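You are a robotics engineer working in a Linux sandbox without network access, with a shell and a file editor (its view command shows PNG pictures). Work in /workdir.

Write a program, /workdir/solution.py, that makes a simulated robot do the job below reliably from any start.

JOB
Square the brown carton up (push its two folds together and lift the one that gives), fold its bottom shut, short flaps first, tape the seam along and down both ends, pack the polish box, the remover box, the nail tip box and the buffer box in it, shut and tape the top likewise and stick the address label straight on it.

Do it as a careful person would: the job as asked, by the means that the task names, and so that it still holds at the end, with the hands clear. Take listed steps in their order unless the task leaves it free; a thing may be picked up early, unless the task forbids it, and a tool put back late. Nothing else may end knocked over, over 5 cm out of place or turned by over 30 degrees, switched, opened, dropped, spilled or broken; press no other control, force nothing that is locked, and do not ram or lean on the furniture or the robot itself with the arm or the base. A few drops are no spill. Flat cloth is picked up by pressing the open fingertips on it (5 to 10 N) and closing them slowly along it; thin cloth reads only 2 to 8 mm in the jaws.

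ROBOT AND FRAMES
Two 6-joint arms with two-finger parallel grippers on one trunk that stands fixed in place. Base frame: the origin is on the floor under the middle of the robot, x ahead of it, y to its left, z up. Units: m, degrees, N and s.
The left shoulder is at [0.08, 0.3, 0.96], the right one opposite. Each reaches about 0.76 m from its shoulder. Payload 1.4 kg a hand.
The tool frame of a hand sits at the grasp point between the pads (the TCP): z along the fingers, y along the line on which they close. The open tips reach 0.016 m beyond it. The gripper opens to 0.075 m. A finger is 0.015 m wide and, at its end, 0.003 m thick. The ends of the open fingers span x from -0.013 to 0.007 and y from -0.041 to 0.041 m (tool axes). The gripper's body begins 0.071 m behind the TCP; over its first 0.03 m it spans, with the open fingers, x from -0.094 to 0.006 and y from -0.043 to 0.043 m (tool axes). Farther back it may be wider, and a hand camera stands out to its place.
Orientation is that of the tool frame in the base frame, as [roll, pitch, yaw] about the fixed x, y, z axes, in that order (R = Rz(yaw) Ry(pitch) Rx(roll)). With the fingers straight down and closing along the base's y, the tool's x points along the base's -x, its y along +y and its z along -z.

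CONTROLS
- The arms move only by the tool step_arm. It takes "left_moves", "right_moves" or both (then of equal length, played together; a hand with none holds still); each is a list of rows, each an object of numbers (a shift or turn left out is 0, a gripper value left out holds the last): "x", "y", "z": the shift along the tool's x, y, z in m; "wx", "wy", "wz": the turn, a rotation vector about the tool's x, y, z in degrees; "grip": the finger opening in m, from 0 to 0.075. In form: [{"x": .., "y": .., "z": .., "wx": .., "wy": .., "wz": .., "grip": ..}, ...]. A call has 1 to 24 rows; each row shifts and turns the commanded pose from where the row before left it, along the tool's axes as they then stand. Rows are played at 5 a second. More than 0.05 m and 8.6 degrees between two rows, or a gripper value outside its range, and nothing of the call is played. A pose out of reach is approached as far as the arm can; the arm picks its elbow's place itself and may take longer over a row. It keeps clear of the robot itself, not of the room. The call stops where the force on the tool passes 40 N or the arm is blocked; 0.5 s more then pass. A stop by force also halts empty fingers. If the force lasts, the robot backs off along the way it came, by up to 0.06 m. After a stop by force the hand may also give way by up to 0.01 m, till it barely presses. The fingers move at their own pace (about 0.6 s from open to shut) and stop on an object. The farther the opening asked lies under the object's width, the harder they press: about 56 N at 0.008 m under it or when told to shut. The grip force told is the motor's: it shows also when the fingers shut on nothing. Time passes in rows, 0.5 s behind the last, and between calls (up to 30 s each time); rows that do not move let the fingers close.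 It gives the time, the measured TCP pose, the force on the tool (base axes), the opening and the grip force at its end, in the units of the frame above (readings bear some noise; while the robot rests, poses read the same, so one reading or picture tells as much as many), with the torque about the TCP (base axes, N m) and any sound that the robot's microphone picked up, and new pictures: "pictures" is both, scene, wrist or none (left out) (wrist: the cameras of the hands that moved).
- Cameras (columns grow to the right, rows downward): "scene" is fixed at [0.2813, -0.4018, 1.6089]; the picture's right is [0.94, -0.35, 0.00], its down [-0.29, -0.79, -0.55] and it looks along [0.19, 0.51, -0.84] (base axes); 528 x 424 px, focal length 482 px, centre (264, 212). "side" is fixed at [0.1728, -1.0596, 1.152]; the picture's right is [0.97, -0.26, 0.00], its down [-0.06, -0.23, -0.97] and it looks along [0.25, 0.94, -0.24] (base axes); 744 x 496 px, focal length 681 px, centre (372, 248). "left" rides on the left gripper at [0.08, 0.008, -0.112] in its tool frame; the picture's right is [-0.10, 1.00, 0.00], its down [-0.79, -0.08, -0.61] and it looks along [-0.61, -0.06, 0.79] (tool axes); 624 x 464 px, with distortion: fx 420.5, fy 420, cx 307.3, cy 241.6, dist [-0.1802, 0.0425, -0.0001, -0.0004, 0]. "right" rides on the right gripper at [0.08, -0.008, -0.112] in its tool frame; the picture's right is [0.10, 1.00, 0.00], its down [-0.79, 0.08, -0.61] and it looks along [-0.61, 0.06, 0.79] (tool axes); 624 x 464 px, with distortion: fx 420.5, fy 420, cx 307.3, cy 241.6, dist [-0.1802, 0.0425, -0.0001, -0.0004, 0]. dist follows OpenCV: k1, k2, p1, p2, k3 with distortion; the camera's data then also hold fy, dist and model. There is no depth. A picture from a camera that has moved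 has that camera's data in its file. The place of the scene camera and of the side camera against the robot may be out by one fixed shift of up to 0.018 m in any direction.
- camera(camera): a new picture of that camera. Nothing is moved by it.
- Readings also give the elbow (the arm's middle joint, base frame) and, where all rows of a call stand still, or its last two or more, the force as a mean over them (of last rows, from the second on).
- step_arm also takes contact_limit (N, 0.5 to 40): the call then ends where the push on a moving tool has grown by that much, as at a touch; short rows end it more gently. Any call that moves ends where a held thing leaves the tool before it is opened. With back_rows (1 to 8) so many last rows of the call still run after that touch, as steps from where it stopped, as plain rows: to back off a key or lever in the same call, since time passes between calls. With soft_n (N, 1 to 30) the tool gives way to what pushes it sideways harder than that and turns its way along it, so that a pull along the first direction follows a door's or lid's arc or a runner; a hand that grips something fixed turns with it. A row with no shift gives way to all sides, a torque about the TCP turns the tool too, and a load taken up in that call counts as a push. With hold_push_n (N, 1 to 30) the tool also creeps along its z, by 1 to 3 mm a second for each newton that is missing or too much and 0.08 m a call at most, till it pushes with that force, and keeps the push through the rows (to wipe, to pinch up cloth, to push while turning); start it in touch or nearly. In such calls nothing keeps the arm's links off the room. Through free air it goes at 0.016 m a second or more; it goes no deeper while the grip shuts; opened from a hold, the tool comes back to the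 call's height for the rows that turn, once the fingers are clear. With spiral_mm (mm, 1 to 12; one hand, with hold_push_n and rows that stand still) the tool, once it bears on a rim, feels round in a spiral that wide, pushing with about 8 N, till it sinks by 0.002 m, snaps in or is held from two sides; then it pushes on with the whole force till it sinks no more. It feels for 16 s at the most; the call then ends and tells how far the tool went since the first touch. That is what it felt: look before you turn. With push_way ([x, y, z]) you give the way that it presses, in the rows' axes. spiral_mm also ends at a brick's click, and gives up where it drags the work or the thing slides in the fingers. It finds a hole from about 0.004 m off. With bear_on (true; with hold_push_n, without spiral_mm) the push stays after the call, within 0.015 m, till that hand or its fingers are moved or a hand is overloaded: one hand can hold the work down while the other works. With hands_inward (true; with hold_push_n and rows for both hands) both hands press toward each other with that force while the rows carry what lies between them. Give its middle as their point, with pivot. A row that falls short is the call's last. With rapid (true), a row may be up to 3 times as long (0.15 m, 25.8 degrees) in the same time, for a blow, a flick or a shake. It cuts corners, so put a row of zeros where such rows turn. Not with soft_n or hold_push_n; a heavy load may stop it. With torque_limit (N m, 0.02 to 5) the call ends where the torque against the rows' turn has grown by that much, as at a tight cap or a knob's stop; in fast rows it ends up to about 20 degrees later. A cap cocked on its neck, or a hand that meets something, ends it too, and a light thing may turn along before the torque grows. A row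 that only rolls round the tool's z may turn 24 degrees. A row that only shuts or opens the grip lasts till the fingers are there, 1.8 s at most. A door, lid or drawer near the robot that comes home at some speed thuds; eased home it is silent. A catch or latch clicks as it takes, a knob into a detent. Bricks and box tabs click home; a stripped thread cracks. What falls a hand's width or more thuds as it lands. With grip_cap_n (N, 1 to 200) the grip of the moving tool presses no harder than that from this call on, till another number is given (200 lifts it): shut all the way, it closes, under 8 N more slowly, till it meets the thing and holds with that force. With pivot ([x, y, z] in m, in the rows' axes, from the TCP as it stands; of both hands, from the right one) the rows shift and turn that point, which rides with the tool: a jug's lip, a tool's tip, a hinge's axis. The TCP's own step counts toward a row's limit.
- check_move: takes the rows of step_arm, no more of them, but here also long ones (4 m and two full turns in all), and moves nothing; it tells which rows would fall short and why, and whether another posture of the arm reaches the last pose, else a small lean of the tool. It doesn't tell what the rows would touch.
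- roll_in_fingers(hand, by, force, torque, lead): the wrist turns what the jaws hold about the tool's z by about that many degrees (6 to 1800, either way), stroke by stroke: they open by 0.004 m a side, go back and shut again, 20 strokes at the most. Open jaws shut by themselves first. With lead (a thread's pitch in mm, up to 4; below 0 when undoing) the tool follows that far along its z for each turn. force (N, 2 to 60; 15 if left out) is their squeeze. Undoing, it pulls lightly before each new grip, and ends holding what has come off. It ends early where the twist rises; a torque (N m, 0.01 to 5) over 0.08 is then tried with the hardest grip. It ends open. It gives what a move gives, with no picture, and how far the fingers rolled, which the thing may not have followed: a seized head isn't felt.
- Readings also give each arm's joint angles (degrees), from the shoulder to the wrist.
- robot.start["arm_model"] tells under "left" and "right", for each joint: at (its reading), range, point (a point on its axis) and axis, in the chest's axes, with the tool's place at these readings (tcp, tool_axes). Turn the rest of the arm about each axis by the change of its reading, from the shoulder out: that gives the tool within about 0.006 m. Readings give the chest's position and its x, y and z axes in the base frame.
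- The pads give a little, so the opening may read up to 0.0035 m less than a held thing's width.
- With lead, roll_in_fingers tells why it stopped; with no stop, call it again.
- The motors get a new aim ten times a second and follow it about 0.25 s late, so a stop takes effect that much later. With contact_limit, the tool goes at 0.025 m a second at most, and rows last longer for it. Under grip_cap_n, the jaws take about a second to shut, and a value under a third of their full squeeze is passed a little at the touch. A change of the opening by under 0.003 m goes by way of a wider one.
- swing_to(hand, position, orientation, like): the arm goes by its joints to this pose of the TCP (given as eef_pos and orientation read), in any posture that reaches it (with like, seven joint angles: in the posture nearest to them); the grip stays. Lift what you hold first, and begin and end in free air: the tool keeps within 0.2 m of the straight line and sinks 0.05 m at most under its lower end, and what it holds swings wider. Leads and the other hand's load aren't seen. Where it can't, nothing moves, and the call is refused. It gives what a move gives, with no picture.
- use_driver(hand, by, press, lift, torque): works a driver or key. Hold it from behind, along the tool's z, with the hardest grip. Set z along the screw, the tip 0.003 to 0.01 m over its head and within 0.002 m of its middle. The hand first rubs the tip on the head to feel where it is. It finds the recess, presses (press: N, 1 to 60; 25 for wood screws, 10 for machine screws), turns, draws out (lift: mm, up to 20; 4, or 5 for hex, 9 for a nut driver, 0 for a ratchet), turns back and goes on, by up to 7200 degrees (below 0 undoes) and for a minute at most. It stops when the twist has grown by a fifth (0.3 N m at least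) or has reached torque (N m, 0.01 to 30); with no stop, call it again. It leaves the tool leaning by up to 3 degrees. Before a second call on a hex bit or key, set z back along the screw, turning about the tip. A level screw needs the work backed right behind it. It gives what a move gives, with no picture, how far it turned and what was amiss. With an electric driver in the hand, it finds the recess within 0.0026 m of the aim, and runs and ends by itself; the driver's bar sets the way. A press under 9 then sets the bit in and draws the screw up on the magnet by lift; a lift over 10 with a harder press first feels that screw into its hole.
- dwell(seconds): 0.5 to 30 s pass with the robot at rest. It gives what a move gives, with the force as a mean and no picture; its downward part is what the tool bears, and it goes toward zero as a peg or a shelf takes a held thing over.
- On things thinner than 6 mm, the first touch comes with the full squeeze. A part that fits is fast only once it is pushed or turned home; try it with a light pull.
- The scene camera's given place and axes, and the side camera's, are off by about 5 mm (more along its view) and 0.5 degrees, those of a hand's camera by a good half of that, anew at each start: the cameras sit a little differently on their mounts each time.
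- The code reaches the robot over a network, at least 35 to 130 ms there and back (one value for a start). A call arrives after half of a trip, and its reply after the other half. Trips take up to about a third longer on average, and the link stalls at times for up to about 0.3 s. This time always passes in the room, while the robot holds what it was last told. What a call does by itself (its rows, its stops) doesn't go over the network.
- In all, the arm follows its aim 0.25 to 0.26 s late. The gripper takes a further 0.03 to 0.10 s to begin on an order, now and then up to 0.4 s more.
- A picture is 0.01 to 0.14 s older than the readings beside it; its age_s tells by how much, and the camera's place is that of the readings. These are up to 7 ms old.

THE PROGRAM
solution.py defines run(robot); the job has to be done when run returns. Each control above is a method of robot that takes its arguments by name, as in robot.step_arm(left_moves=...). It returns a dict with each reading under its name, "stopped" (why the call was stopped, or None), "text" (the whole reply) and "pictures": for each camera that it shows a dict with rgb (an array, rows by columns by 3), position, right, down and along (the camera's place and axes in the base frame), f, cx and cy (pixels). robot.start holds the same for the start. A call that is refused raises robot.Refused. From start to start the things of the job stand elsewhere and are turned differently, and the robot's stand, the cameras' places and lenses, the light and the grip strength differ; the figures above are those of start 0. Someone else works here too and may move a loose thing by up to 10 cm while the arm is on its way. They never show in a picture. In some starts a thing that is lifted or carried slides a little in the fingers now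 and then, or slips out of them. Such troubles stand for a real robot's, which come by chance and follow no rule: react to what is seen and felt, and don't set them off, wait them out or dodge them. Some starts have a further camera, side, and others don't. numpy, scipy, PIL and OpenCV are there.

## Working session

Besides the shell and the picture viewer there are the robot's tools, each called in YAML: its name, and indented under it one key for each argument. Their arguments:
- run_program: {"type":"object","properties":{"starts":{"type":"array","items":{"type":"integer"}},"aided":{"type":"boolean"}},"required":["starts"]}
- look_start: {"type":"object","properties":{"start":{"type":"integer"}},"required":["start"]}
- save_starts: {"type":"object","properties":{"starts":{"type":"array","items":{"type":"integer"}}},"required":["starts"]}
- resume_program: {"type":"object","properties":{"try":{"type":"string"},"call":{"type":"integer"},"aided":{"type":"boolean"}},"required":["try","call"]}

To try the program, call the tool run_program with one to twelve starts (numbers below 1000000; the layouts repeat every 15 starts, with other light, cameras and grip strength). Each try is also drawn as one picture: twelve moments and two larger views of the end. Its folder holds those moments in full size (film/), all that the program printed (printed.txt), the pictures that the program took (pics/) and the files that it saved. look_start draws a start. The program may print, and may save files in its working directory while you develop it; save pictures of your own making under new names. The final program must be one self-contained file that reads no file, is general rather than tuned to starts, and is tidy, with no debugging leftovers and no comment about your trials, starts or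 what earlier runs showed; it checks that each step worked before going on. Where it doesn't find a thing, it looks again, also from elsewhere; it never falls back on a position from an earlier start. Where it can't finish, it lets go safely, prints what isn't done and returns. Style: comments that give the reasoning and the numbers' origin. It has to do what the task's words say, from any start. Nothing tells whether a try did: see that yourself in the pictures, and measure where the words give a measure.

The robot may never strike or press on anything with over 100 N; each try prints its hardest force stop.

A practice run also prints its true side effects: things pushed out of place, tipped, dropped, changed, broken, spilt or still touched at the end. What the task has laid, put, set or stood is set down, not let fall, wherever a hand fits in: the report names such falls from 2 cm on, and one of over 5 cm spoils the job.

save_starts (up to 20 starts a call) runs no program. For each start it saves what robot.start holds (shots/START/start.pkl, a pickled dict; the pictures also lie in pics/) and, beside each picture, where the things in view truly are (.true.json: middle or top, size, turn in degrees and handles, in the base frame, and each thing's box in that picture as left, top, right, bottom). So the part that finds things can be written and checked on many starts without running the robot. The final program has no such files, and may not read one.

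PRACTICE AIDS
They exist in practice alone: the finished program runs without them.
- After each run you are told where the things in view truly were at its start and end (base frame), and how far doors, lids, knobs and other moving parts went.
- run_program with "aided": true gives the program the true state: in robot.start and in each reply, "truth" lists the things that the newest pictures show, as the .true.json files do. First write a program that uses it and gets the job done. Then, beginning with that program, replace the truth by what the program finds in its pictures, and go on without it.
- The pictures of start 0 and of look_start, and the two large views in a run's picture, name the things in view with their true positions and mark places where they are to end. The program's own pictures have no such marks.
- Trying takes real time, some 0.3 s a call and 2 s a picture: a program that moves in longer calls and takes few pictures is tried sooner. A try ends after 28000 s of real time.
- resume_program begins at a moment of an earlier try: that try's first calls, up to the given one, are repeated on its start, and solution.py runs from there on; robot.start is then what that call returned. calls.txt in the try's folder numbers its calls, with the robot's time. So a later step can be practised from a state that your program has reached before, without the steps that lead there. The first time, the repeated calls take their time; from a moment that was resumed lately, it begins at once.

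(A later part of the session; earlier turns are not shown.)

run_program:
  starts: [60,61,62,63,64,66,67,69,70,72,73,74]

```text
start 60: the program ran to its end; ended at 1161 s after 563 calls; force stops 0; side effects: none; picture: runs/085_start60/film.png
truly, at the start (base frame, m): brown carton middle [0.475, 0.01, 0.742], turned -90.0 degrees; polish box middle [0.404, 0.431, 0.763], turned -95.0 degrees; brown carton inside top [0.432, 0.01, 0.818], turned -90.0 degrees; remover box middle [0.487, 0.424, 0.765], turned -95.0 degrees; nail tip box middle [0.394, 0.308, 0.757], turned -95.0 degrees; buffer box middle [0.477, 0.302, 0.759], turned -95.0 degrees; address label middle [0.59, 0.34, 0.821], turned -95.0 degrees; brown carton left bottom flap middle [0.392, 0.04, 0.748], turned to 0.0 degrees (shut 90.0, open 0.0); brown carton front bottom flap middle [0.388, 0.01, 0.742], turned to 0.0 degrees (shut 90.0, open 0.0); brown carton back bottom flap middle [0.388, -0.14, 0.751], turned to 0.0 degrees (shut 90.0, open 0.0); brown carton left wall middle [0.475, 0.04, 0.748], turned to 2.0 degrees (shut 90.0, open 0.0); brown carton right bottom flap middle [0.392, -0.17, 0.744], turned to -0.0 degrees (shut 90.0, open 0.0); brown carton back wall middle [0.475, -0.14, 0.751], turned to 178.0 degrees (shut 90.0, open 0.0); brown carton right wall middle [0.475, -0.17, 0.744], turned to 2.0 degrees (shut 90.0, open 0.0); green work board middle [0.524, 0.366, 0.743], turned -95.0 degrees; brown carton left top flap middle [0.557, 0.04, 0.748], turned to 0.0 degrees (shut 90.0, open 0.0)
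truly, at the end (base frame, m): brown carton middle [0.495, 0.045, 0.79], turned -71.0 degrees; address label middle [0.374, 0.049, 0.84], turned -161.0 degrees; red tape gun middle [0.489, -0.348, 0.775], turned 0.0 degrees; brown carton left top flap middle [0.4, 0.084, 0.834], turned to 89.8 degrees (shut 90.0, open 0.0); brown carton left wall middle [0.387, 0.12, 0.79], turned to 89.5 degrees (shut 90.0, open 0.0); brown work board middle [0.5, -0.36, 0.743], turned -90.0 degrees; green work board middle [0.524, 0.366, 0.743], turned -95.0 degrees; brown carton right top flap middle [0.445, -0.046, 0.834], turned to 89.8 degrees (shut 90.0, open 0.0); brown carton right wall middle [0.458, -0.082, 0.79], turned to 89.5 degrees (shut 90.0, open 0.0); label feeder middle [0.628, 0.337, 0.783], turned -95.0 degrees; brown carton front top flap middle [0.459, 0.032, 0.838], turned to 90.1 degrees (shut 90.0, open 0.0)
truly, parts that move: brown carton left bottom flap turns from 90 (shut) to 0 (open) degrees: 0 at the start, -2.9 to 99 on the way, 89.7 at the end; brown carton front bottom flap turns from 90 (shut) to 0 (open) degrees: 0 at the start, -2.3 to 90.3 on the way, 90 at the end; brown carton back bottom flap turns from 90 (shut) to 0 (open) degrees: 0 at the start, -1.9 to 90.3 on the way, 90 at the end; brown carton left wall turns from 90 (shut) to 0 (open) degrees: 2 at the start, 2 to 135 on the way, 89.5 at the end; brown carton right bottom flap turns from 90 (shut) to 0 (open) degrees: -0 at the start, -5.9 to 95.3 on the way, 89.7 at the end; brown carton back wall turns from 90 (shut) to 0 (open) degrees: 178 at the start, 45 to 178 on the way, 90.5 at the end; brown carton right wall turns from 90 (shut) to 0 (open) degrees: 2 at the start, 2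 to 135 on the way, 89.5 at the end; brown carton left top flap turns from 90 (shut) to 0 (open) degrees: 0 at the start, -0.9 to 101.4 on the way, 89.8 at the end

start 61: the program ran to its end; ended at 1506 s after 718 calls; force stops 0; side effects: none; picture: runs/085_start61/film.png
truly, at the start (base frame, m): brown carton middle [0.499, -0.104, 0.742], turned -88.0 degrees; polish box middle [0.562, 0.319, 0.763], turned 178.0 degrees; brown carton inside top [0.457, -0.105, 0.818], turned -88.0 degrees; remover box middle [0.559, 0.236, 0.765], turned 178.0 degrees; nail tip box middle [0.439, 0.323, 0.757], turned 178.0 degrees; buffer box middle [0.436, 0.24, 0.759], turned 178.0 degrees; address label middle [0.481, 0.129, 0.821], turned 178.0 degrees; label feeder middle [0.48, 0.091, 0.783], turned 178.0 degrees; brown carton left bottom flap middle [0.416, -0.077, 0.748], turned to 0.0 degrees (shut 90.0, open 0.0); brown carton front bottom flap middle [0.413, -0.107, 0.742], turned to 0.0 degrees (shut 90.0, open 0.0); green work board middle [0.503, 0.196, 0.743], turned 178.0 degrees; brown carton back bottom flap middle [0.418, -0.257, 0.751], turned to 0.0 degrees (shut 90.0, open 0.0); brown carton left wall middle [0.498, -0.074, 0.748], turned to 2.0 degrees (shut 90.0, open 0.0); brown carton right bottom flap middle [0.423, -0.287, 0.744], turned to -0.0 degrees (shut 90.0, open 0.0); brown carton back wall middle [0.505, -0.254, 0.751], turned to 178.0 degrees (shut 90.0, open 0.0); brown carton left top flap middle [0.58, -0.071, 0.748], turned to 0.0 degrees (shut 90.0, open 0.0)
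truly, at the end (base frame, m): brown carton middle [0.534, -0.217, 0.79], turned -101.0 degrees; address label middle [0.434, -0.162, 0.84], turned 169.0 degrees; brown carton right top flap middle [0.443, -0.273, 0.834], turned to 89.7 degrees (shut 90.0, open 0.0); brown carton back top flap middle [0.419, -0.201, 0.838], turned to 90.0 degrees (shut 90.0, open 0.0); brown carton right wall middle [0.438, -0.311, 0.79], turned to 87.7 degrees (shut 90.0, open 0.0); brown carton front top flap middle [0.496, -0.21, 0.838], turned to 90.0 degrees (shut 90.0, open 0.0); brown carton back wall middle [0.382, -0.194, 0.79], turned to 92.3 degrees (shut 90.0, open 0.0); brown carton left top flap middle [0.472, -0.138, 0.834], turned to 89.7 degrees (shut 90.0, open 0.0); red tape gun middle [0.551, -0.451, 0.775], turned 7.0 degrees; brown carton left wall middle [0.477, -0.101, 0.79], turned to 87.7 degrees (shut 90.0, open 0.0); green work board middle [0.503, 0.196, 0.743], turned 178.0 degrees; brown work board middle [0.556, -0.457, 0.743], turned -84.0 degrees; label feeder middle [0.48, 0.091, 0.783], turned 178.0 degrees
truly, parts that move: brown carton left bottom flap turns from 90 (shut) to 0 (open) degrees: 0 at the start, -0.3 to 97.4 on the way, 89.7 at the end; brown carton front bottom flap turns from 90 (shut) to 0 (open) degrees: 0 at the start, -2.2 to 90.3 on the way, 90 at the end; brown carton back bottom flap turns from 90 (shut) to 0 (open) degrees: 0 at the start, -2.1 to 90.3 on the way, 90 at the end; brown carton left wall turns from 90 (shut) to 0 (open) degrees: 2 at the start, 2 to 135 on the way, 87.7 at the end; brown carton right bottom flap turns from 90 (shut) to 0 (open) degrees: -0 at the start, -10 to 96.6 on the way, 89.7 at the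 end; brown carton back wall turns from 90 (shut) to 0 (open) degrees: 178 at the start, 45 to 178 on the way, 92.3 at the end; brown carton left top flap turns from 90 (shut) to 0 (open) degrees: 0 at the start, -1 to 97.9 on the way, 89.7 at the end; brown carton right wall turns from 90 (shut) to 0 (open) degrees: 2 at the start, 2 to 135 on the way, 87.7 at the end

start 62: the program ran to its end; ended at 1164 s after 554 calls; force stops 0; side effects: none; picture: runs/085_start62/film.png
truly, at the start (base frame, m): brown carton middle [0.525, -0.09, 0.742], turned -90.0 degrees; polish box middle [0.627, 0.389, 0.763], turned -178.0 degrees; brown carton inside top [0.482, -0.09, 0.818], turned -90.0 degrees; remover box middle [0.63, 0.306, 0.765], turned -178.0 degrees; nail tip box middle [0.504, 0.384, 0.757], turned -178.0 degrees; buffer box middle [0.507, 0.301, 0.759], turned -178.0 degrees; address label middle [0.56, 0.193, 0.821], turned -178.0 degrees; brown carton left bottom flap middle [0.442, -0.06, 0.748], turned to 0.0 degrees (shut 90.0, open 0.0); brown carton front bottom flap middle [0.438, -0.09, 0.742], turned to 0.0 degrees (shut 90.0, open 0.0); label feeder middle [0.561, 0.156, 0.783], turned -178.0 degrees; brown carton back bottom flap middle [0.438, -0.24, 0.751], turned to 0.0 degrees (shut 90.0, open 0.0); brown carton left wall middle [0.525, -0.06, 0.748], turned to 2.0 degrees (shut 90.0, open 0.0); brown carton right bottom flap middle [0.442, -0.27, 0.744], turned to -0.0 degrees (shut 90.0, open 0.0); green work board middle [0.577, 0.262, 0.743], turned -178.0 degrees; brown carton back wall middle [0.525, -0.24, 0.751], turned to 178.0 degrees (shut 90.0, open 0.0); brown carton right wall middle [0.525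, -0.27, 0.744], turned to 2.0 degrees (shut 90.0, open 0.0)
truly, at the end (base frame, m): brown carton middle [0.534, -0.079, 0.79], turned -115.0 degrees; address label middle [0.441, -0.009, 0.84], turned 154.0 degrees; brown carton right top flap middle [0.433, -0.11, 0.834], turned to 89.9 degrees (shut 90.0, open 0.0); brown carton right wall middle [0.418, -0.145, 0.79], turned to 88.5 degrees (shut 90.0, open 0.0); red tape gun middle [0.545, -0.45, 0.775], turned 0.0 degrees; brown carton front top flap middle [0.499, -0.063, 0.838], turned to 90.0 degrees (shut 90.0, open 0.0); brown carton back top flap middle [0.428, -0.033, 0.838], turned to 90.2 degrees (shut 90.0, open 0.0); brown work board middle [0.55, -0.46, 0.743], turned -90.0 degrees
truly, parts that move: brown carton left bottom flap turns from 90 (shut) to 0 (open) degrees: 0 at the start, -3.1 to 99.3 on the way, 89.7 at the end; brown carton front bottom flap turns from 90 (shut) to 0 (open) degrees: 0 at the start, -1.9 to 90.3 on the way, 90 at the end; brown carton back bottom flap turns from 90 (shut) to 0 (open) degrees: 0 at the start, -1.4 to 90.3 on the way, 90 at the end; brown carton left wall turns from 90 (shut) to 0 (open) degrees: 2 at the start, 2 to 135 on the way, 88.5 at the end; brown carton right bottom flap turns from 90 (shut) to 0 (open) degrees: -0 at the start, -6.6 to 100 on the way, 89.7 at the end; brown carton back wall turns from 90 (shut) to 0 (open) degrees: 178 at the start, 45 to 178 on the way, 91.5 at the end; brown carton right wall turns from 90 (shut) to 0 (open) degrees: 2 at the start, 2 to 135 on the way, 88.5 at the end; brown carton left top flap turns from 90 (shut) to 0 (open) degrees: 0 at the start, -3.7 to 92.4 on the way, 89.9 at the end

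start 63: the program ran to its end; ended at 1223 s after 551 calls; force stops 0; side effects: none; picture: runs/085_start63/film.png
truly, at the start (base frame, m): brown carton middle [0.328, -0.053, 0.742], turned -78.0 degrees; polish box middle [0.563, 0.154, 0.763], turned 85.0 degrees; brown carton inside top [0.287, -0.062, 0.818], turned -78.0 degrees; remover box middle [0.48, 0.161, 0.765], turned 85.0 degrees; nail tip box middle [0.573, 0.276, 0.757], turned 85.0 degrees; buffer box middle [0.491, 0.283, 0.759], turned 85.0 degrees; address label middle [0.377, 0.245, 0.821], turned 85.0 degrees; brown carton left wall middle [0.322, -0.024, 0.748], turned to 2.0 degrees (shut 90.0, open 0.0); label feeder middle [0.339, 0.248, 0.783], turned 85.0 degrees; brown carton left bottom flap middle [0.241, -0.041, 0.748], turned to 0.0 degrees (shut 90.0, open 0.0); brown carton front bottom flap middle [0.244, -0.071, 0.742], turned to 0.0 degrees (shut 90.0, open 0.0); brown carton back wall middle [0.36, -0.2, 0.751], turned to 178.0 degrees (shut 90.0, open 0.0); brown carton left top flap middle [0.402, -0.006, 0.748], turned to 0.0 degrees (shut 90.0, open 0.0); brown carton front top flap middle [0.413, -0.035, 0.742], turned to 0.0 degrees (shut 90.0, open 0.0); brown carton back bottom flap middle [0.275, -0.218, 0.751], turned to 0.0 degrees (shut 90.0, open 0.0); brown carton back top flap middle [0.444, -0.181, 0.751], turned to 0.0 degrees (shut 90.0, open 0.0)
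truly, at the end (base frame, m): brown carton middle [0.415, -0.133, 0.79], turned -41.0 degrees; brown carton inside top [0.364, -0.19, 0.748], turned -41.0 degrees; address label middle [0.343, -0.225, 0.84], turned 46.0 degrees; brown carton back top flap middle [0.343, -0.224, 0.838], turned to 90.0 degrees (shut 90.0, open 0.0); brown carton right top flap middle [0.417, -0.239, 0.834], turned to 89.7 degrees (shut 90.0, open 0.0); brown carton front top flap middle [0.39, -0.161, 0.838], turned to 90.0 degrees (shut 90.0, open 0.0); brown carton back wall middle [0.318, -0.252, 0.79], turned to 92.4 degrees (shut 90.0, open 0.0); brown carton left top flap middle [0.316, -0.146, 0.834], turned to 89.7 degrees (shut 90.0, open 0.0); brown carton right wall middle [0.447, -0.263, 0.79], turned to 87.6 degrees (shut 90.0, open 0.0); red tape gun middle [0.332, -0.439, 0.775], turned 2.0 degrees; label feeder middle [0.339, 0.248, 0.783], turned 85.0 degrees; brown work board middle [0.337, -0.45, 0.743], turned -88.0 degrees; brown carton back bottom flap middle [0.343, -0.223, 0.742], turned to 90.0 degrees (shut 90.0, open 0.0); brown carton left wall middle [0.286, -0.122, 0.79], turned to 87.6 degrees (shut 90.0, open 0.0); green work board middle [0.443, 0.219, 0.743], turned 85.0 degrees; leaflet middle [0.636, -0.243, 0.873], turned -90.0 degrees
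truly, parts that move: brown carton left wall turns from 90 (shut) to 0 (open) degrees: 2 at the start, 2 to 135 on the way, 87.6 at the end; brown carton left bottom flap turns from 90 (shut) to 0 (open) degrees: 0 at the start, -3.9 to 97.8 on the way, 89.7 at the end; brown carton front bottom flap turns from 90 (shut) to 0 (open) degrees: 0 at the start, -1.4 to 90.3 on the way, 90 at the end; brown carton back wall turns from 90 (shut) to 0 (open) degrees: 178 at the start, 45 to 178 on the way, 92.4 at the end; brown carton left top flap turns from 90 (shut) to 0 (open) degrees: 0 at the start, -1.7 to 97.4 on the way, 89.7 at the end; brown carton front top flap turns from 90 (shut) to 0 (open) degrees: 0 at the start, -1.6 to 90.3 on the way, 90 at the end; brown carton back bottom flap turns from 90 (shut) to 0 (open) degrees: 0 at the start, -3.9 to 90.3 on the way, 90 at the end; brown carton back top flap turns from 90 (shut) to 0 (open) degrees: 0 at the start, -2.5 to 90.3 on the way, 90 at the end

start 64: the program ran to its end; ended at 1190 s after 585 calls; force stops 0; side effects: none; picture: runs/085_start64/film.png
truly, at the start (base frame, m): brown carton middle [0.455, -0.071, 0.742], turned -72.0 degrees; polish box middle [0.424, 0.329, 0.763], turned -77.0 degrees; brown carton inside top [0.415, -0.084, 0.818], turned -72.0 degrees; remover box middle [0.505, 0.347, 0.765], turned -77.0 degrees; nail tip box middle [0.451, 0.209, 0.757], turned -77.0 degrees; buffer box middle [0.532, 0.227, 0.759], turned -77.0 degrees; address label middle [0.629, 0.297, 0.821], turned -77.0 degrees; brown carton left bottom flap middle [0.367, -0.068, 0.748], turned to 0.0 degrees (shut 90.0, open 0.0); brown carton front bottom flap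 middle [0.372, -0.098, 0.742], turned to 0.0 degrees (shut 90.0, open 0.0); brown carton left wall middle [0.445, -0.043, 0.748], turned to 2.0 degrees (shut 90.0, open 0.0); brown carton back bottom flap middle [0.418, -0.241, 0.751], turned to 0.0 degrees (shut 90.0, open 0.0); brown carton right bottom flap middle [0.431, -0.268, 0.744], turned to -0.0 degrees (shut 90.0, open 0.0); brown carton left top flap middle [0.524, -0.018, 0.748], turned to 0.0 degrees (shut 90.0, open 0.0); brown carton back wall middle [0.501, -0.214, 0.751], turned to 178.0 degrees (shut 90.0, open 0.0); brown carton front top flap middle [0.537, -0.045, 0.742], turned to 0.0 degrees (shut 90.0, open 0.0); green work board middle [0.558, 0.302, 0.743], turned -77.0 degrees
truly, at the end (base frame, m): brown carton middle [0.539, -0.082, 0.79], turned -103.0 degrees; address label middle [0.443, -0.014, 0.84], turned 166.0 degrees; brown carton right top flap middle [0.447, -0.134, 0.834], turned to 89.7 degrees (shut 90.0, open 0.0); brown carton right wall middle [0.44, -0.171, 0.79], turned to 87.7 degrees (shut 90.0, open 0.0); red tape gun middle [0.497, -0.434, 0.775], turned 0.0 degrees; brown carton back top flap middle [0.426, -0.062, 0.838], turned to 90.0 degrees (shut 90.0, open 0.0); brown work board middle [0.508, -0.446, 0.743], turned -91.0 degrees; green work board middle [0.558, 0.302, 0.743], turned -77.0 degrees; brown carton front top flap middle [0.502, -0.073, 0.838], turned to 90.0 degrees (shut 90.0, open 0.0)
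truly, parts that move: brown carton left bottom flap turns from 90 (shut) to 0 (open) degrees: 0 at the start, -2.7 to 98.4 on the way, 89.7 at the end; brown carton front bottom flap turns from 90 (shut) to 0 (open) degrees: 0 at the start, -1.5 to 90.3 on the way, 90 at the end; brown carton left wall turns from 90 (shut) to 0 (open) degrees: 2 at the start, 2 to 135 on the way, 87.7 at the end; brown carton back bottom flap turns from 90 (shut) to 0 (open) degrees: 0 at the start, -1.5 to 90.3 on the way, 90 at the end; brown carton right bottom flap turns from 90 (shut) to 0 (open) degrees: -0 at the start, -4.3 to 97.7 on the way, 89.7 at the end; brown carton left top flap turns from 90 (shut) to 0 (open) degrees: 0 at the start, -1.1 to 96.9 on the way, 89.7 at the end; brown carton back wall turns from 90 (shut) to 0 (open) degrees: 178 at the start, 45 to 178 on the way, 92.3 at the end; brown carton front top flap turns from 90 (shut) to 0 (open) degrees: 0 at the start, -0.3 to 90.3 on the way, 90 at the end

start 66: the program ran to its end; ended at 1111 s after 543 calls; force stops 0; side effects: none; picture: runs/085_start66/film.png
truly, at the start (base frame, m): brown carton middle [0.379, -0.103, 0.742], turned -99.0 degrees; polish box middle [0.382, 0.11, 0.763], turned -14.0 degrees; brown carton inside top [0.338, -0.096, 0.818], turned -99.0 degrees; remover box middle [0.402, 0.191, 0.765], turned -14.0 degrees; nail tip box middle [0.502, 0.081, 0.757], turned -14.0 degrees; buffer box middle [0.522, 0.161, 0.759], turned -14.0 degrees; address label middle [0.501, 0.28, 0.821], turned -14.0 degrees; brown carton left bottom flap middle [0.303, -0.059, 0.748], turned to 0.0 degrees (shut 90.0, open 0.0); brown carton front bottom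 flap middle [0.294, -0.088, 0.742], turned to 0.0 degrees (shut 90.0, open 0.0); brown carton left wall middle [0.384, -0.073, 0.748], turned to 2.0 degrees (shut 90.0, open 0.0); brown carton back bottom flap middle [0.27, -0.236, 0.751], turned to 0.0 degrees (shut 90.0, open 0.0); brown carton back wall middle [0.355, -0.25, 0.751], turned to 178.0 degrees (shut 90.0, open 0.0); brown carton right bottom flap middle [0.269, -0.267, 0.744], turned to -0.0 degrees (shut 90.0, open 0.0); brown carton left top flap middle [0.466, -0.086, 0.748], turned to 0.0 degrees (shut 90.0, open 0.0); green work board middle [0.466, 0.218, 0.743], turned -14.0 degrees; brown carton front top flap middle [0.465, -0.117, 0.742], turned to 0.0 degrees (shut 90.0, open 0.0)
truly, at the end (base frame, m): brown carton middle [0.483, -0.157, 0.79], turned -79.0 degrees; brown carton inside top [0.408, -0.172, 0.748], turned -79.0 degrees; address label middle [0.366, -0.136, 0.84], turned -173.0 degrees; brown carton right top flap middle [0.421, -0.24, 0.834], turned to 89.9 degrees (shut 90.0, open 0.0); brown carton back top flap middle [0.37, -0.181, 0.838], turned to 90.2 degrees (shut 90.0, open 0.0); brown carton right wall middle [0.429, -0.278, 0.79], turned to 89.3 degrees (shut 90.0, open 0.0); brown carton front top flap middle [0.446, -0.164, 0.838], turned to 90.0 degrees (shut 90.0, open 0.0); brown carton back wall middle [0.333, -0.189, 0.79], turned to 90.7 degrees (shut 90.0, open 0.0); brown carton left top flap middle [0.395, -0.106, 0.834], turned to 89.9 degrees (shut 90.0, open 0.0); label feeder middle [0.511, 0.316, 0.783], turned -14.0 degrees; red tape gun middle [0.437, -0.495, 0.775], turned -6.0 degrees; brown carton back bottom flap middle [0.37, -0.181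, 0.742], turned to 90.0 degrees (shut 90.0, open 0.0); brown work board middle [0.454, -0.498, 0.743], turned -96.0 degrees; green work board middle [0.466, 0.218, 0.743], turned -14.0 degrees; brown carton front bottom flap middle [0.446, -0.164, 0.742], turned to 90.0 degrees (shut 90.0, open 0.0); brown carton left wall middle [0.387, -0.068, 0.79], turned to 89.3 degrees (shut 90.0, open 0.0)
truly, parts that move: brown carton left bottom flap turns from 90 (shut) to 0 (open) degrees: 0 at the start, -2.7 to 96.4 on the way, 89.7 at the end; brown carton front bottom flap turns from 90 (shut) to 0 (open) degrees: 0 at the start, -3.9 to 90.3 on the way, 90 at the end; brown carton left wall turns from 90 (shut) to 0 (open) degrees: 2 at the start, 2 to 135 on the way, 89.3 at the end; brown carton back bottom flap turns from 90 (shut) to 0 (open) degrees: 0 at the start, -0.7 to 90.3 on the way, 90 at the end; brown carton back wall turns from 90 (shut) to 0 (open) degrees: 178 at the start, 45 to 178 on the way, 90.7 at the end; brown carton right bottom flap turns from 90 (shut) to 0 (open) degrees: -0 at the start, -7.6 to 95.1 on the way, 89.7 at the end; brown carton left top flap turns from 90 (shut) to 0 (open) degrees: 0 at the start, -1.6 to 95.9 on the way, 89.9 at the end; brown carton front top flap turns from 90 (shut) to 0 (open) degrees: 0 at the start, -0.3 to 90.3 on the way, 90 at the end

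start 67: the program ran to its end; ended at 2084 s after 1055 calls; force stops 1, the hardest at 42 N; side effects: none; picture: runs/085_start67/film.png
truly, at the start (base frame, m): brown carton middle [0.502, -0.121, 0.742], turned -67.0 degrees; polish box middle [0.523, 0.099, 0.763], turned 9.0 degrees; brown carton inside top [0.464, -0.137, 0.818], turned -67.0 degrees; remover box middle [0.51, 0.181, 0.765], turned 9.0 degrees; nail tip box middle [0.645, 0.119, 0.757], turned 9.0 degrees; buffer box middle [0.632, 0.201, 0.759], turned 9.0 degrees; address label middle [0.567, 0.302, 0.821], turned 9.0 degrees; brown carton left bottom flap middle [0.415, -0.125, 0.748], turned to 0.0 degrees (shut 90.0, open 0.0); brown carton front bottom flap middle [0.423, -0.154, 0.742], turned to 0.0 degrees (shut 90.0, open 0.0); brown carton left wall middle [0.491, -0.093, 0.748], turned to 2.0 degrees (shut 90.0, open 0.0); green work board middle [0.558, 0.232, 0.743], turned 9.0 degrees; brown carton left top flap middle [0.567, -0.061, 0.748], turned to 0.0 degrees (shut 90.0, open 0.0); brown carton back bottom flap middle [0.481, -0.292, 0.751], turned to 0.0 degrees (shut 90.0, open 0.0); label feeder middle [0.561, 0.339, 0.783], turned 9.0 degrees; brown carton front top flap middle [0.582, -0.087, 0.742], turned to 0.0 degrees (shut 90.0, open 0.0); brown carton right bottom flap middle [0.496, -0.319, 0.744], turned to -0.0 degrees (shut 90.0, open 0.0)
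truly, at the end (base frame, m): brown carton middle [0.528, -0.07, 0.79], turned -47.0 degrees; address label middle [0.422, -0.117, 0.84], turned -137.0 degrees; brown carton back top flap middle [0.44, -0.144, 0.838], turned to 90.0 degrees (shut 90.0, open 0.0); brown carton right top flap middle [0.518, -0.17, 0.834], turned to 89.7 degrees (shut 90.0, open 0.0); brown carton back wall middle [0.412, -0.17, 0.79], turned to 87.8 degrees (shut 90.0, open 0.0); brown carton right wall middle [0.543, -0.199, 0.79], turned to 92.2 degrees (shut 90.0, open 0.0); brown carton front top flap middle [0.5, -0.096, 0.838], turned to 89.9 degrees (shut 90.0, open 0.0); red tape gun middle [0.522, -0.48, 0.775], turned -6.0 degrees; label feeder middle [0.561, 0.339, 0.783], turned 9.0 degrees; brown carton left top flap middle [0.422, -0.071, 0.834], turned to 89.7 degrees (shut 90.0, open 0.0); brown work board middle [0.541, -0.498, 0.743], turned -97.0 degrees; green work board middle [0.558, 0.232, 0.743], turned 9.0 degrees; brown carton left wall middle [0.397, -0.042, 0.79], turned to 92.2 degrees (shut 90.0, open 0.0)
truly, parts that move: brown carton left bottom flap turns from 90 (shut) to 0 (open) degrees: 0 at the start, -3.1 to 95 on the way, 89.7 at the end; brown carton front bottom flap turns from 90 (shut) to 0 (open) degrees: 0 at the start, 0 to 90.3 on the way, 90 at the end; brown carton left wall turns from 90 (shut) to 0 (open) degrees: 2 at the start, 2 to 135 on the way, 92.2 at the end; brown carton left top flap turns from 90 (shut) to 0 (open) degrees: 0 at the start, -0.5 to 96.5 on the way, 89.7 at the end; brown carton back bottom flap turns from 90 (shut) to 0 (open) degrees: 0 at the start, -1.3 to 90.3 on the way, 90 at the end; brown carton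 front top flap turns from 90 (shut) to 0 (open) degrees: 0 at the start, -1.3 to 90.3 on the way, 89.9 at the end; brown carton right bottom flap turns from 90 (shut) to 0 (open) degrees: -0 at the start, -2.6 to 93.7 on the way, 89.7 at the end; brown carton back wall turns from 90 (shut) to 0 (open) degrees: 178 at the start, 45 to 178 on the way, 87.8 at the end

start 69: the program ran to its end; ended at 1320 s after 654 calls; force stops 0; side effects: order label is still touched; picture: runs/085_start69/film.png
truly, at the start (base frame, m): brown carton middle [0.441, -0.099, 0.742], turned -99.0 degrees; polish box middle [0.509, 0.089, 0.763], turned 28.0 degrees; brown carton inside top [0.399, -0.092, 0.818], turned -99.0 degrees; remover box middle [0.469, 0.162, 0.765], turned 28.0 degrees; nail tip box middle [0.617, 0.147, 0.757], turned 28.0 degrees; buffer box middle [0.578, 0.22, 0.759], turned 28.0 degrees; address label middle [0.483, 0.294, 0.821], turned 28.0 degrees; label feeder middle [0.465, 0.328, 0.783], turned 28.0 degrees; brown carton front bottom flap middle [0.355, -0.086, 0.742], turned to 0.0 degrees (shut 90.0, open 0.0); brown carton left bottom flap middle [0.364, -0.057, 0.748], turned to 0.0 degrees (shut 90.0, open 0.0); green work board middle [0.498, 0.225, 0.743], turned 28.0 degrees; brown carton back bottom flap middle [0.333, -0.234, 0.751], turned to 0.0 degrees (shut 90.0, open 0.0); brown carton right bottom flap middle [0.333, -0.265, 0.744], turned to -0.0 degrees (shut 90.0, open 0.0); brown carton left wall middle [0.445, -0.069, 0.748], turned to 2.0 degrees (shut 90.0, open 0.0); brown carton back wall middle [0.419, -0.247, 0.751], turned to 178.0 degrees (shut 90.0, open 0.0); brown carton right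 wall middle [0.414, -0.277, 0.744], turned to 2.0 degrees (shut 90.0, open 0.0)
truly, at the end (base frame, m): brown carton middle [0.572, -0.221, 0.79], turned -132.0 degrees; brown carton inside top [0.515, -0.17, 0.748], turned -132.0 degrees; address label middle [0.38, 0.317, 1.058], turned 9.0 degrees; brown carton right top flap middle [0.467, -0.221, 0.834], turned to 89.7 degrees (shut 90.0, open 0.0); label feeder middle [0.465, 0.328, 0.783], turned 28.0 degrees; brown carton right wall middle [0.442, -0.25, 0.79], turned to 88.4 degrees (shut 90.0, open 0.0); brown carton back top flap middle [0.484, -0.147, 0.838], turned to 90.0 degrees (shut 90.0, open 0.0); brown carton front top flap middle [0.544, -0.195, 0.838], turned to 90.0 degrees (shut 90.0, open 0.0); red tape gun middle [0.493, -0.441, 0.775], turned 4.0 degrees; brown work board middle [0.503, -0.449, 0.743], turned -87.0 degrees; green work board middle [0.498, 0.225, 0.743], turned 28.0 degrees; brown carton back wall middle [0.455, -0.121, 0.79], turned to 91.6 degrees (shut 90.0, open 0.0); brown carton left top flap middle [0.561, -0.121, 0.834], turned to 89.7 degrees (shut 90.0, open 0.0)
truly, parts that move: brown carton front bottom flap turns from 90 (shut) to 0 (open) degrees: 0 at the start, -3 to 90.3 on the way, 90 at the end; brown carton left bottom flap turns from 90 (shut) to 0 (open) degrees: 0 at the start, -3 to 96.6 on the way, 89.7 at the end; brown carton back bottom flap turns from 90 (shut) to 0 (open) degrees: 0 at the start, -2 to 90.3 on the way, 90 at the end; brown carton right bottom flap turns from 90 (shut) to 0 (open) degrees: -0 at the start, -7.2 to 95 on the way, 89.7 at the end; brown carton left wall turns from 90 (shut) to 0 (open) degrees: 2 at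 the start, 2 to 135 on the way, 88.4 at the end; brown carton back wall turns from 90 (shut) to 0 (open) degrees: 178 at the start, 45 to 178 on the way, 91.6 at the end; brown carton right wall turns from 90 (shut) to 0 (open) degrees: 2 at the start, 2 to 135 on the way, 88.4 at the end; brown carton right top flap turns from 90 (shut) to 0 (open) degrees: -0 at the start, -2.8 to 94.4 on the way, 89.7 at the end
Stopped, as the label was not found. Not done: stick the label on.

start 70: the program ran to its end; ended at 1129 s after 546 calls; force stops 0; side effects: none; picture: runs/085_start70/film.png
truly, at the start (base frame, m): polish box middle [0.396, 0.402, 0.763], turned -91.0 degrees; brown carton inside top [0.485, 0.03, 0.818], turned -107.0 degrees; remover box middle [0.479, 0.4, 0.765], turned -91.0 degrees; nail tip box middle [0.394, 0.279, 0.757], turned -91.0 degrees; buffer box middle [0.477, 0.277, 0.759], turned -91.0 degrees; address label middle [0.588, 0.324, 0.821], turned -91.0 degrees; brown carton back bottom flap middle [0.398, -0.099, 0.751], turned to 0.0 degrees (shut 90.0, open 0.0); brown carton right bottom flap middle [0.393, -0.129, 0.744], turned to -0.0 degrees (shut 90.0, open 0.0); brown carton front bottom flap middle [0.443, 0.044, 0.742], turned to 0.0 degrees (shut 90.0, open 0.0); brown carton left bottom flap middle [0.456, 0.071, 0.748], turned to 0.0 degrees (shut 90.0, open 0.0); green work board middle [0.52, 0.345, 0.743], turned -91.0 degrees; brown carton back wall middle [0.481, -0.125, 0.751], turned to 178.0 degrees (shut 90.0, open 0.0); brown carton right wall middle [0.472, -0.154, 0.744], turned to 2.0 degrees (shut 90.0, open 0.0); brown carton left wall middle [0.535, 0.047, 0.748],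 turned to 2.0 degrees (shut 90.0, open 0.0); label feeder middle [0.626, 0.323, 0.783], turned -91.0 degrees; brown carton back top flap middle [0.563, -0.151, 0.751], turned to 0.0 degrees (shut 90.0, open 0.0)
truly, at the end (base frame, m): brown carton middle [0.499, 0.024, 0.79], turned -75.0 degrees; address label middle [0.38, 0.037, 0.84], turned -164.0 degrees; red tape gun middle [0.484, -0.419, 0.775], turned -8.0 degrees; brown carton left top flap middle [0.407, 0.069, 0.834], turned to 89.8 degrees (shut 90.0, open 0.0); brown work board middle [0.494, -0.425, 0.743], turned -98.0 degrees; brown carton left wall middle [0.396, 0.106, 0.79], turned to 89.5 degrees (shut 90.0, open 0.0); green work board middle [0.52, 0.345, 0.743], turned -91.0 degrees; brown carton right top flap middle [0.443, -0.063, 0.834], turned to 89.8 degrees (shut 90.0, open 0.0); brown carton right wall middle [0.454, -0.1, 0.79], turned to 89.5 degrees (shut 90.0, open 0.0); label feeder middle [0.626, 0.323, 0.783], turned -91.0 degrees; brown carton back top flap middle [0.388, -0.008, 0.838], turned to 90.1 degrees (shut 90.0, open 0.0)
truly, parts that move: brown carton back bottom flap turns from 90 (shut) to 0 (open) degrees: 0 at the start, -1.6 to 90.3 on the way, 90 at the end; brown carton right bottom flap turns from 90 (shut) to 0 (open) degrees: -0 at the start, -4.9 to 98.8 on the way, 89.7 at the end; brown carton front bottom flap turns from 90 (shut) to 0 (open) degrees: 0 at the start, -1.7 to 90.3 on the way, 90 at the end; brown carton left bottom flap turns from 90 (shut) to 0 (open) degrees: 0 at the start, -0.6 to 94.4 on the way, 89.7 at the end; brown carton back wall turns from 90 (shut) to 0 (open) degrees: 178 at the start, 45 to 178 on the way, 90.5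 at the end; brown carton right wall turns from 90 (shut) to 0 (open) degrees: 2 at the start, 2 to 135 on the way, 89.5 at the end; brown carton left wall turns from 90 (shut) to 0 (open) degrees: 2 at the start, 2 to 135 on the way, 89.5 at the end; brown carton back top flap turns from 90 (shut) to 0 (open) degrees: 0 at the start, -2.8 to 90.3 on the way, 90.1 at the end

start 72: the program ran to its end; ended at 1400 s after 676 calls; force stops 0; side effects: none; picture: runs/085_start72/film.png
truly, at the start (base frame, m): brown carton middle [0.471, -0.102, 0.742], turned -112.0 degrees; polish box middle [0.333, 0.25, 0.763], turned -94.0 degrees; brown carton inside top [0.432, -0.087, 0.818], turned -112.0 degrees; remover box middle [0.416, 0.244, 0.765], turned -94.0 degrees; nail tip box middle [0.324, 0.128, 0.757], turned -94.0 degrees; buffer box middle [0.407, 0.122, 0.759], turned -94.0 degrees; address label middle [0.52, 0.162, 0.821], turned -94.0 degrees; green work board middle [0.454, 0.186, 0.743], turned -94.0 degrees; brown carton back bottom flap middle [0.335, -0.21, 0.751], turned to 0.0 degrees (shut 90.0, open 0.0); brown carton front bottom flap middle [0.391, -0.07, 0.742], turned to 0.0 degrees (shut 90.0, open 0.0); brown carton right bottom flap middle [0.328, -0.239, 0.744], turned to -0.0 degrees (shut 90.0, open 0.0); brown carton left bottom flap middle [0.405, -0.044, 0.748], turned to 0.0 degrees (shut 90.0, open 0.0); label feeder middle [0.558, 0.159, 0.783], turned -94.0 degrees; brown carton back wall middle [0.416, -0.242, 0.751], turned to 178.0 degrees (shut 90.0, open 0.0); brown carton right wall middle [0.404, -0.27, 0.744], turned to 2.0 degrees (shut 90.0, open 0.0); brown carton left wall middle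 [0.482, -0.074, 0.748], turned to 2.0 degrees (shut 90.0, open 0.0)
truly, at the end (base frame, m): brown carton middle [0.436, -0.183, 0.79], turned -118.0 degrees; address label middle [0.357, -0.094, 0.84], turned 152.0 degrees; brown carton right top flap middle [0.333, -0.209, 0.834], turned to 89.9 degrees (shut 90.0, open 0.0); brown carton front top flap middle [0.402, -0.164, 0.838], turned to 89.9 degrees (shut 90.0, open 0.0); brown carton right wall middle [0.316, -0.243, 0.79], turned to 87.5 degrees (shut 90.0, open 0.0); brown carton back top flap middle [0.331, -0.133, 0.838], turned to 90.2 degrees (shut 90.0, open 0.0); red tape gun middle [0.443, -0.473, 0.775], turned 0.0 degrees; brown carton left top flap middle [0.4, -0.089, 0.834], turned to 89.9 degrees (shut 90.0, open 0.0); brown carton back wall middle [0.298, -0.115, 0.79], turned to 92.5 degrees (shut 90.0, open 0.0); brown work board middle [0.442, -0.482, 0.743], turned -91.0 degrees; green work board middle [0.454, 0.186, 0.743], turned -94.0 degrees; label feeder middle [0.558, 0.159, 0.783], turned -94.0 degrees; brown carton left wall middle [0.417, -0.055, 0.79], turned to 87.5 degrees (shut 90.0, open 0.0)
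truly, parts that move: brown carton back bottom flap turns from 90 (shut) to 0 (open) degrees: 0 at the start, -1.6 to 90.3 on the way, 90 at the end; brown carton front bottom flap turns from 90 (shut) to 0 (open) degrees: 0 at the start, -1.5 to 90.3 on the way, 90 at the end; brown carton right bottom flap turns from 90 (shut) to 0 (open) degrees: -0 at the start, -8.3 to 100 on the way, 89.7 at the end; brown carton left bottom flap turns from 90 (shut) to 0 (open) degrees: 0 at the start, -4.2 to 94.6 on the way, 89.7 at the end; brown carton back wall turns from 90 (shut) to 0 (open) degrees: 178 at the start, 45 to 178 on the way, 92.5 at the end; brown carton right wall turns from 90 (shut) to 0 (open) degrees: 2 at the start, 2 to 135 on the way, 87.5 at the end; brown carton left wall turns from 90 (shut) to 0 (open) degrees: 2 at the start, 2 to 135 on the way, 87.5 at the end; brown carton right top flap turns from 90 (shut) to 0 (open) degrees: -0 at the start, -1.4 to 97 on the way, 89.9 at the end

start 73: the program ran to its end; ended at 1139 s after 550 calls; force stops 0; side effects: none; picture: runs/085_start73/film.png
truly, at the start (base frame, m): brown carton middle [0.424, -0.13, 0.742], turned -104.0 degrees; polish box middle [0.322, 0.22, 0.763], turned -88.0 degrees; brown carton inside top [0.383, -0.12, 0.819], turned -104.0 degrees; remover box middle [0.405, 0.223, 0.765], turned -88.0 degrees; nail tip box middle [0.326, 0.097, 0.757], turned -88.0 degrees; buffer box middle [0.409, 0.1, 0.759], turned -88.0 degrees; address label middle [0.518, 0.152, 0.821], turned -88.0 degrees; brown carton left bottom flap middle [0.352, -0.081, 0.748], turned to 0.0 degrees (shut 90.0, open 0.0); brown carton front bottom flap middle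 [0.341, -0.109, 0.742], turned to 0.1 degrees (shut 90.0, open 0.0); brown carton left wall middle [0.432, -0.101, 0.748], turned to 2.0 degrees (shut 90.0, open 0.0); brown carton back bottom flap middle [0.304, -0.254, 0.751], turned to 0.0 degrees (shut 90.0, open 0.0); brown carton back wall middle [0.388, -0.275, 0.751], turned to 178.0 degrees (shut 90.0, open 0.0); brown carton right bottom flap middle [0.3, -0.284, 0.744], turned to -0.0 degrees (shut 90.0, open 0.0); brown carton left top flap middle [0.512, -0.121, 0.748], turned to 0.0 degrees (shut 90.0, open 0.0); brown carton front top flap middle [0.508, -0.151, 0.742], turned to -0.0 degrees (shut 90.0, open 0.0); brown carton right wall middle [0.38, -0.305, 0.745], turned to 2.0 degrees (shut 90.0, open 0.0)
truly, at the end (base frame, m): brown carton middle [0.465, -0.174, 0.79], turned -112.0 degrees; address label middle [0.377, -0.095, 0.84], turned 157.0 degrees; brown carton right top flap middle [0.366, -0.211, 0.834], turned to 89.9 degrees (shut 90.0, open 0.0); brown carton right wall middle [0.353, -0.247, 0.79], turned to 87.7 degrees (shut 90.0, open 0.0); brown carton front top flap middle [0.43, -0.16, 0.838], turned to 90.1 degrees (shut 90.0, open 0.0); brown carton back top flap middle [0.356, -0.137, 0.838], turned to 90.2 degrees (shut 90.0, open 0.0); red tape gun middle [0.431, -0.48, 0.775], turned 2.0 degrees; brown carton left top flap middle [0.419, -0.085, 0.834], turned to 89.9 degrees (shut 90.0, open 0.0); brown carton back wall middle [0.32, -0.123, 0.79], turned to 92.3 degrees (shut 90.0, open 0.0); brown work board middle [0.445, -0.482, 0.743], turned -87.0 degrees; green work board middle [0.449, 0.169, 0.743], turned -88.0 degrees; label feeder middle [0.556, 0.153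, 0.783], turned -88.0 degrees
truly, parts that move: brown carton left bottom flap turns from 90 (shut) to 0 (open) degrees: 0 at the start, -5.1 to 97.5 on the way, 89.7 at the end; brown carton front bottom flap turns from 90 (shut) to 0 (open) degrees: 0.1 at the start, -1.3 to 90.3 on the way, 90 at the end; brown carton left wall turns from 90 (shut) to 0 (open) degrees: 2 at the start, 2 to 135 on the way, 87.7 at the end; brown carton back bottom flap turns from 90 (shut) to 0 (open) degrees: 0 at the start, -0.8 to 90.3 on the way, 90 at the end; brown carton back wall turns from 90 (shut) to 0 (open) degrees: 178 at the start, 45 to 178 on the way, 92.3 at the end; brown carton right bottom flap turns from 90 (shut) to 0 (open) degrees: -0 at the start, -8.2 to 97.8 on the way, 89.7 at the end; brown carton left top flap turns from 90 (shut) to 0 (open) degrees: 0 at the start, -7.9 to 94.6 on the way, 89.9 at the end; brown carton front top flap turns from 90 (shut) to 0 (open) degrees: -0 at the start, -0.4 to 90.3 on the way, 90.1 at the end

start 74: the program ran to its end; ended at 1143 s after 547 calls; force stops 0; side effects: none; picture: runs/085_start74/film.png
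truly, at the start (base frame, m): polish box middle [0.437, 0.236, 0.763], turned -16.0 degrees; brown carton inside top [0.469, -0.005, 0.818], turned -106.0 degrees; remover box middle [0.46, 0.316, 0.765], turned -16.0 degrees; nail tip box middle [0.556, 0.202, 0.757], turned -16.0 degrees; buffer box middle [0.579, 0.282, 0.759], turned -16.0 degrees; address label middle [0.563, 0.401, 0.821], turned -16.0 degrees; brown carton back bottom flap middle [0.385, -0.137, 0.751], turned to 0.0 degrees (shut 90.0, open 0.0); brown carton front bottom flap middle [0.426, 0.007, 0.742], turned to 0.0 degrees (shut 90.0, open 0.0); brown carton left bottom flap middle [0.438, 0.035, 0.748], turned to 0.0 degrees (shut 90.0, open 0.0); brown carton right bottom flap middle [0.38, -0.167, 0.744], turned to -0.0 degrees (shut 90.0, open 0.0); brown carton back wall middle [0.468, -0.161, 0.751], turned to 178.0 degrees (shut 90.0, open 0.0); brown carton left wall middle [0.518, 0.012, 0.748], turned to 2.0 degrees (shut 90.0, open 0.0); brown carton right wall middle [0.459, -0.19, 0.744], turned to 2.0 degrees (shut 90.0, open 0.0); green work board middle [0.525, 0.341, 0.743], turned -16.0 degrees; brown carton back top flap middle [0.551, -0.185, 0.751], turned to 0.0 degrees (shut 90.0, open 0.0); brown carton left top flap middle [0.597, -0.011, 0.748], turned to 0.0 degrees (shut 90.0, open 0.0)
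truly, at the end (base frame, m): brown carton middle [0.544, -0.053, 0.79], turned -73.0 degrees; address label middle [0.426, -0.042, 0.84], turned -164.0 degrees; brown carton right top flap middle [0.49, -0.141, 0.834], turned to 89.9 degrees (shut 90.0, open 0.0); red tape gun middle [0.499, -0.376, 0.775], turned -1.0 degrees; brown carton back top flap middle [0.434, -0.087, 0.838], turned to 90.2 degrees (shut 90.0, open 0.0); brown carton right wall middle [0.502, -0.177, 0.79], turned to 89.6 degrees (shut 90.0, open 0.0); brown work board middle [0.511, -0.38, 0.743], turned -91.0 degrees; label feeder middle [0.573, 0.438, 0.783], turned -16.0 degrees; green work board middle [0.525, 0.341, 0.743], turned -16.0 degrees; brown carton back wall middle [0.397, -0.098, 0.79], turned to 90.4 degrees (shut 90.0, open 0.0); brown carton front top flap middle [0.508, -0.064, 0.838], turned to 90.0 degrees (shut 90.0, open 0.0)
truly, parts that move: brown carton back bottom flap turns from 90 (shut) to 0 (open) degrees: 0 at the start, -0.8 to 90.3 on the way, 90 at the end; brown carton front bottom flap turns from 90 (shut) to 0 (open) degrees: 0 at the start, -1.2 to 90.3 on the way, 90 at the end; brown carton left bottom flap turns from 90 (shut) to 0 (open) degrees: 0 at the start, -4.1 to 97.7 on the way, 89.7 at the end; brown carton right bottom flap turns from 90 (shut) to 0 (open) degrees: -0 at the start, -4 to 99.6 on the way, 89.7 at the end; brown carton back wall turns from 90 (shut) to 0 (open) degrees: 178 at the start, 45 to 178 on the way, 90.4 at the end; brown carton left wall turns from 90 (shut) to 0 (open) degrees: 2 at the start, 2 to 135 on the way, 89.6 at the end; brown carton right wall turns from 90 (shut) to 0 (open) degrees: 2 at the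 start, 2 to 135 on the way, 89.6 at the end; brown carton back top flap turns from 90 (shut) to 0 (open) degrees: 0 at the start, -2.6 to 90.3 on the way, 90.2 at the end
```

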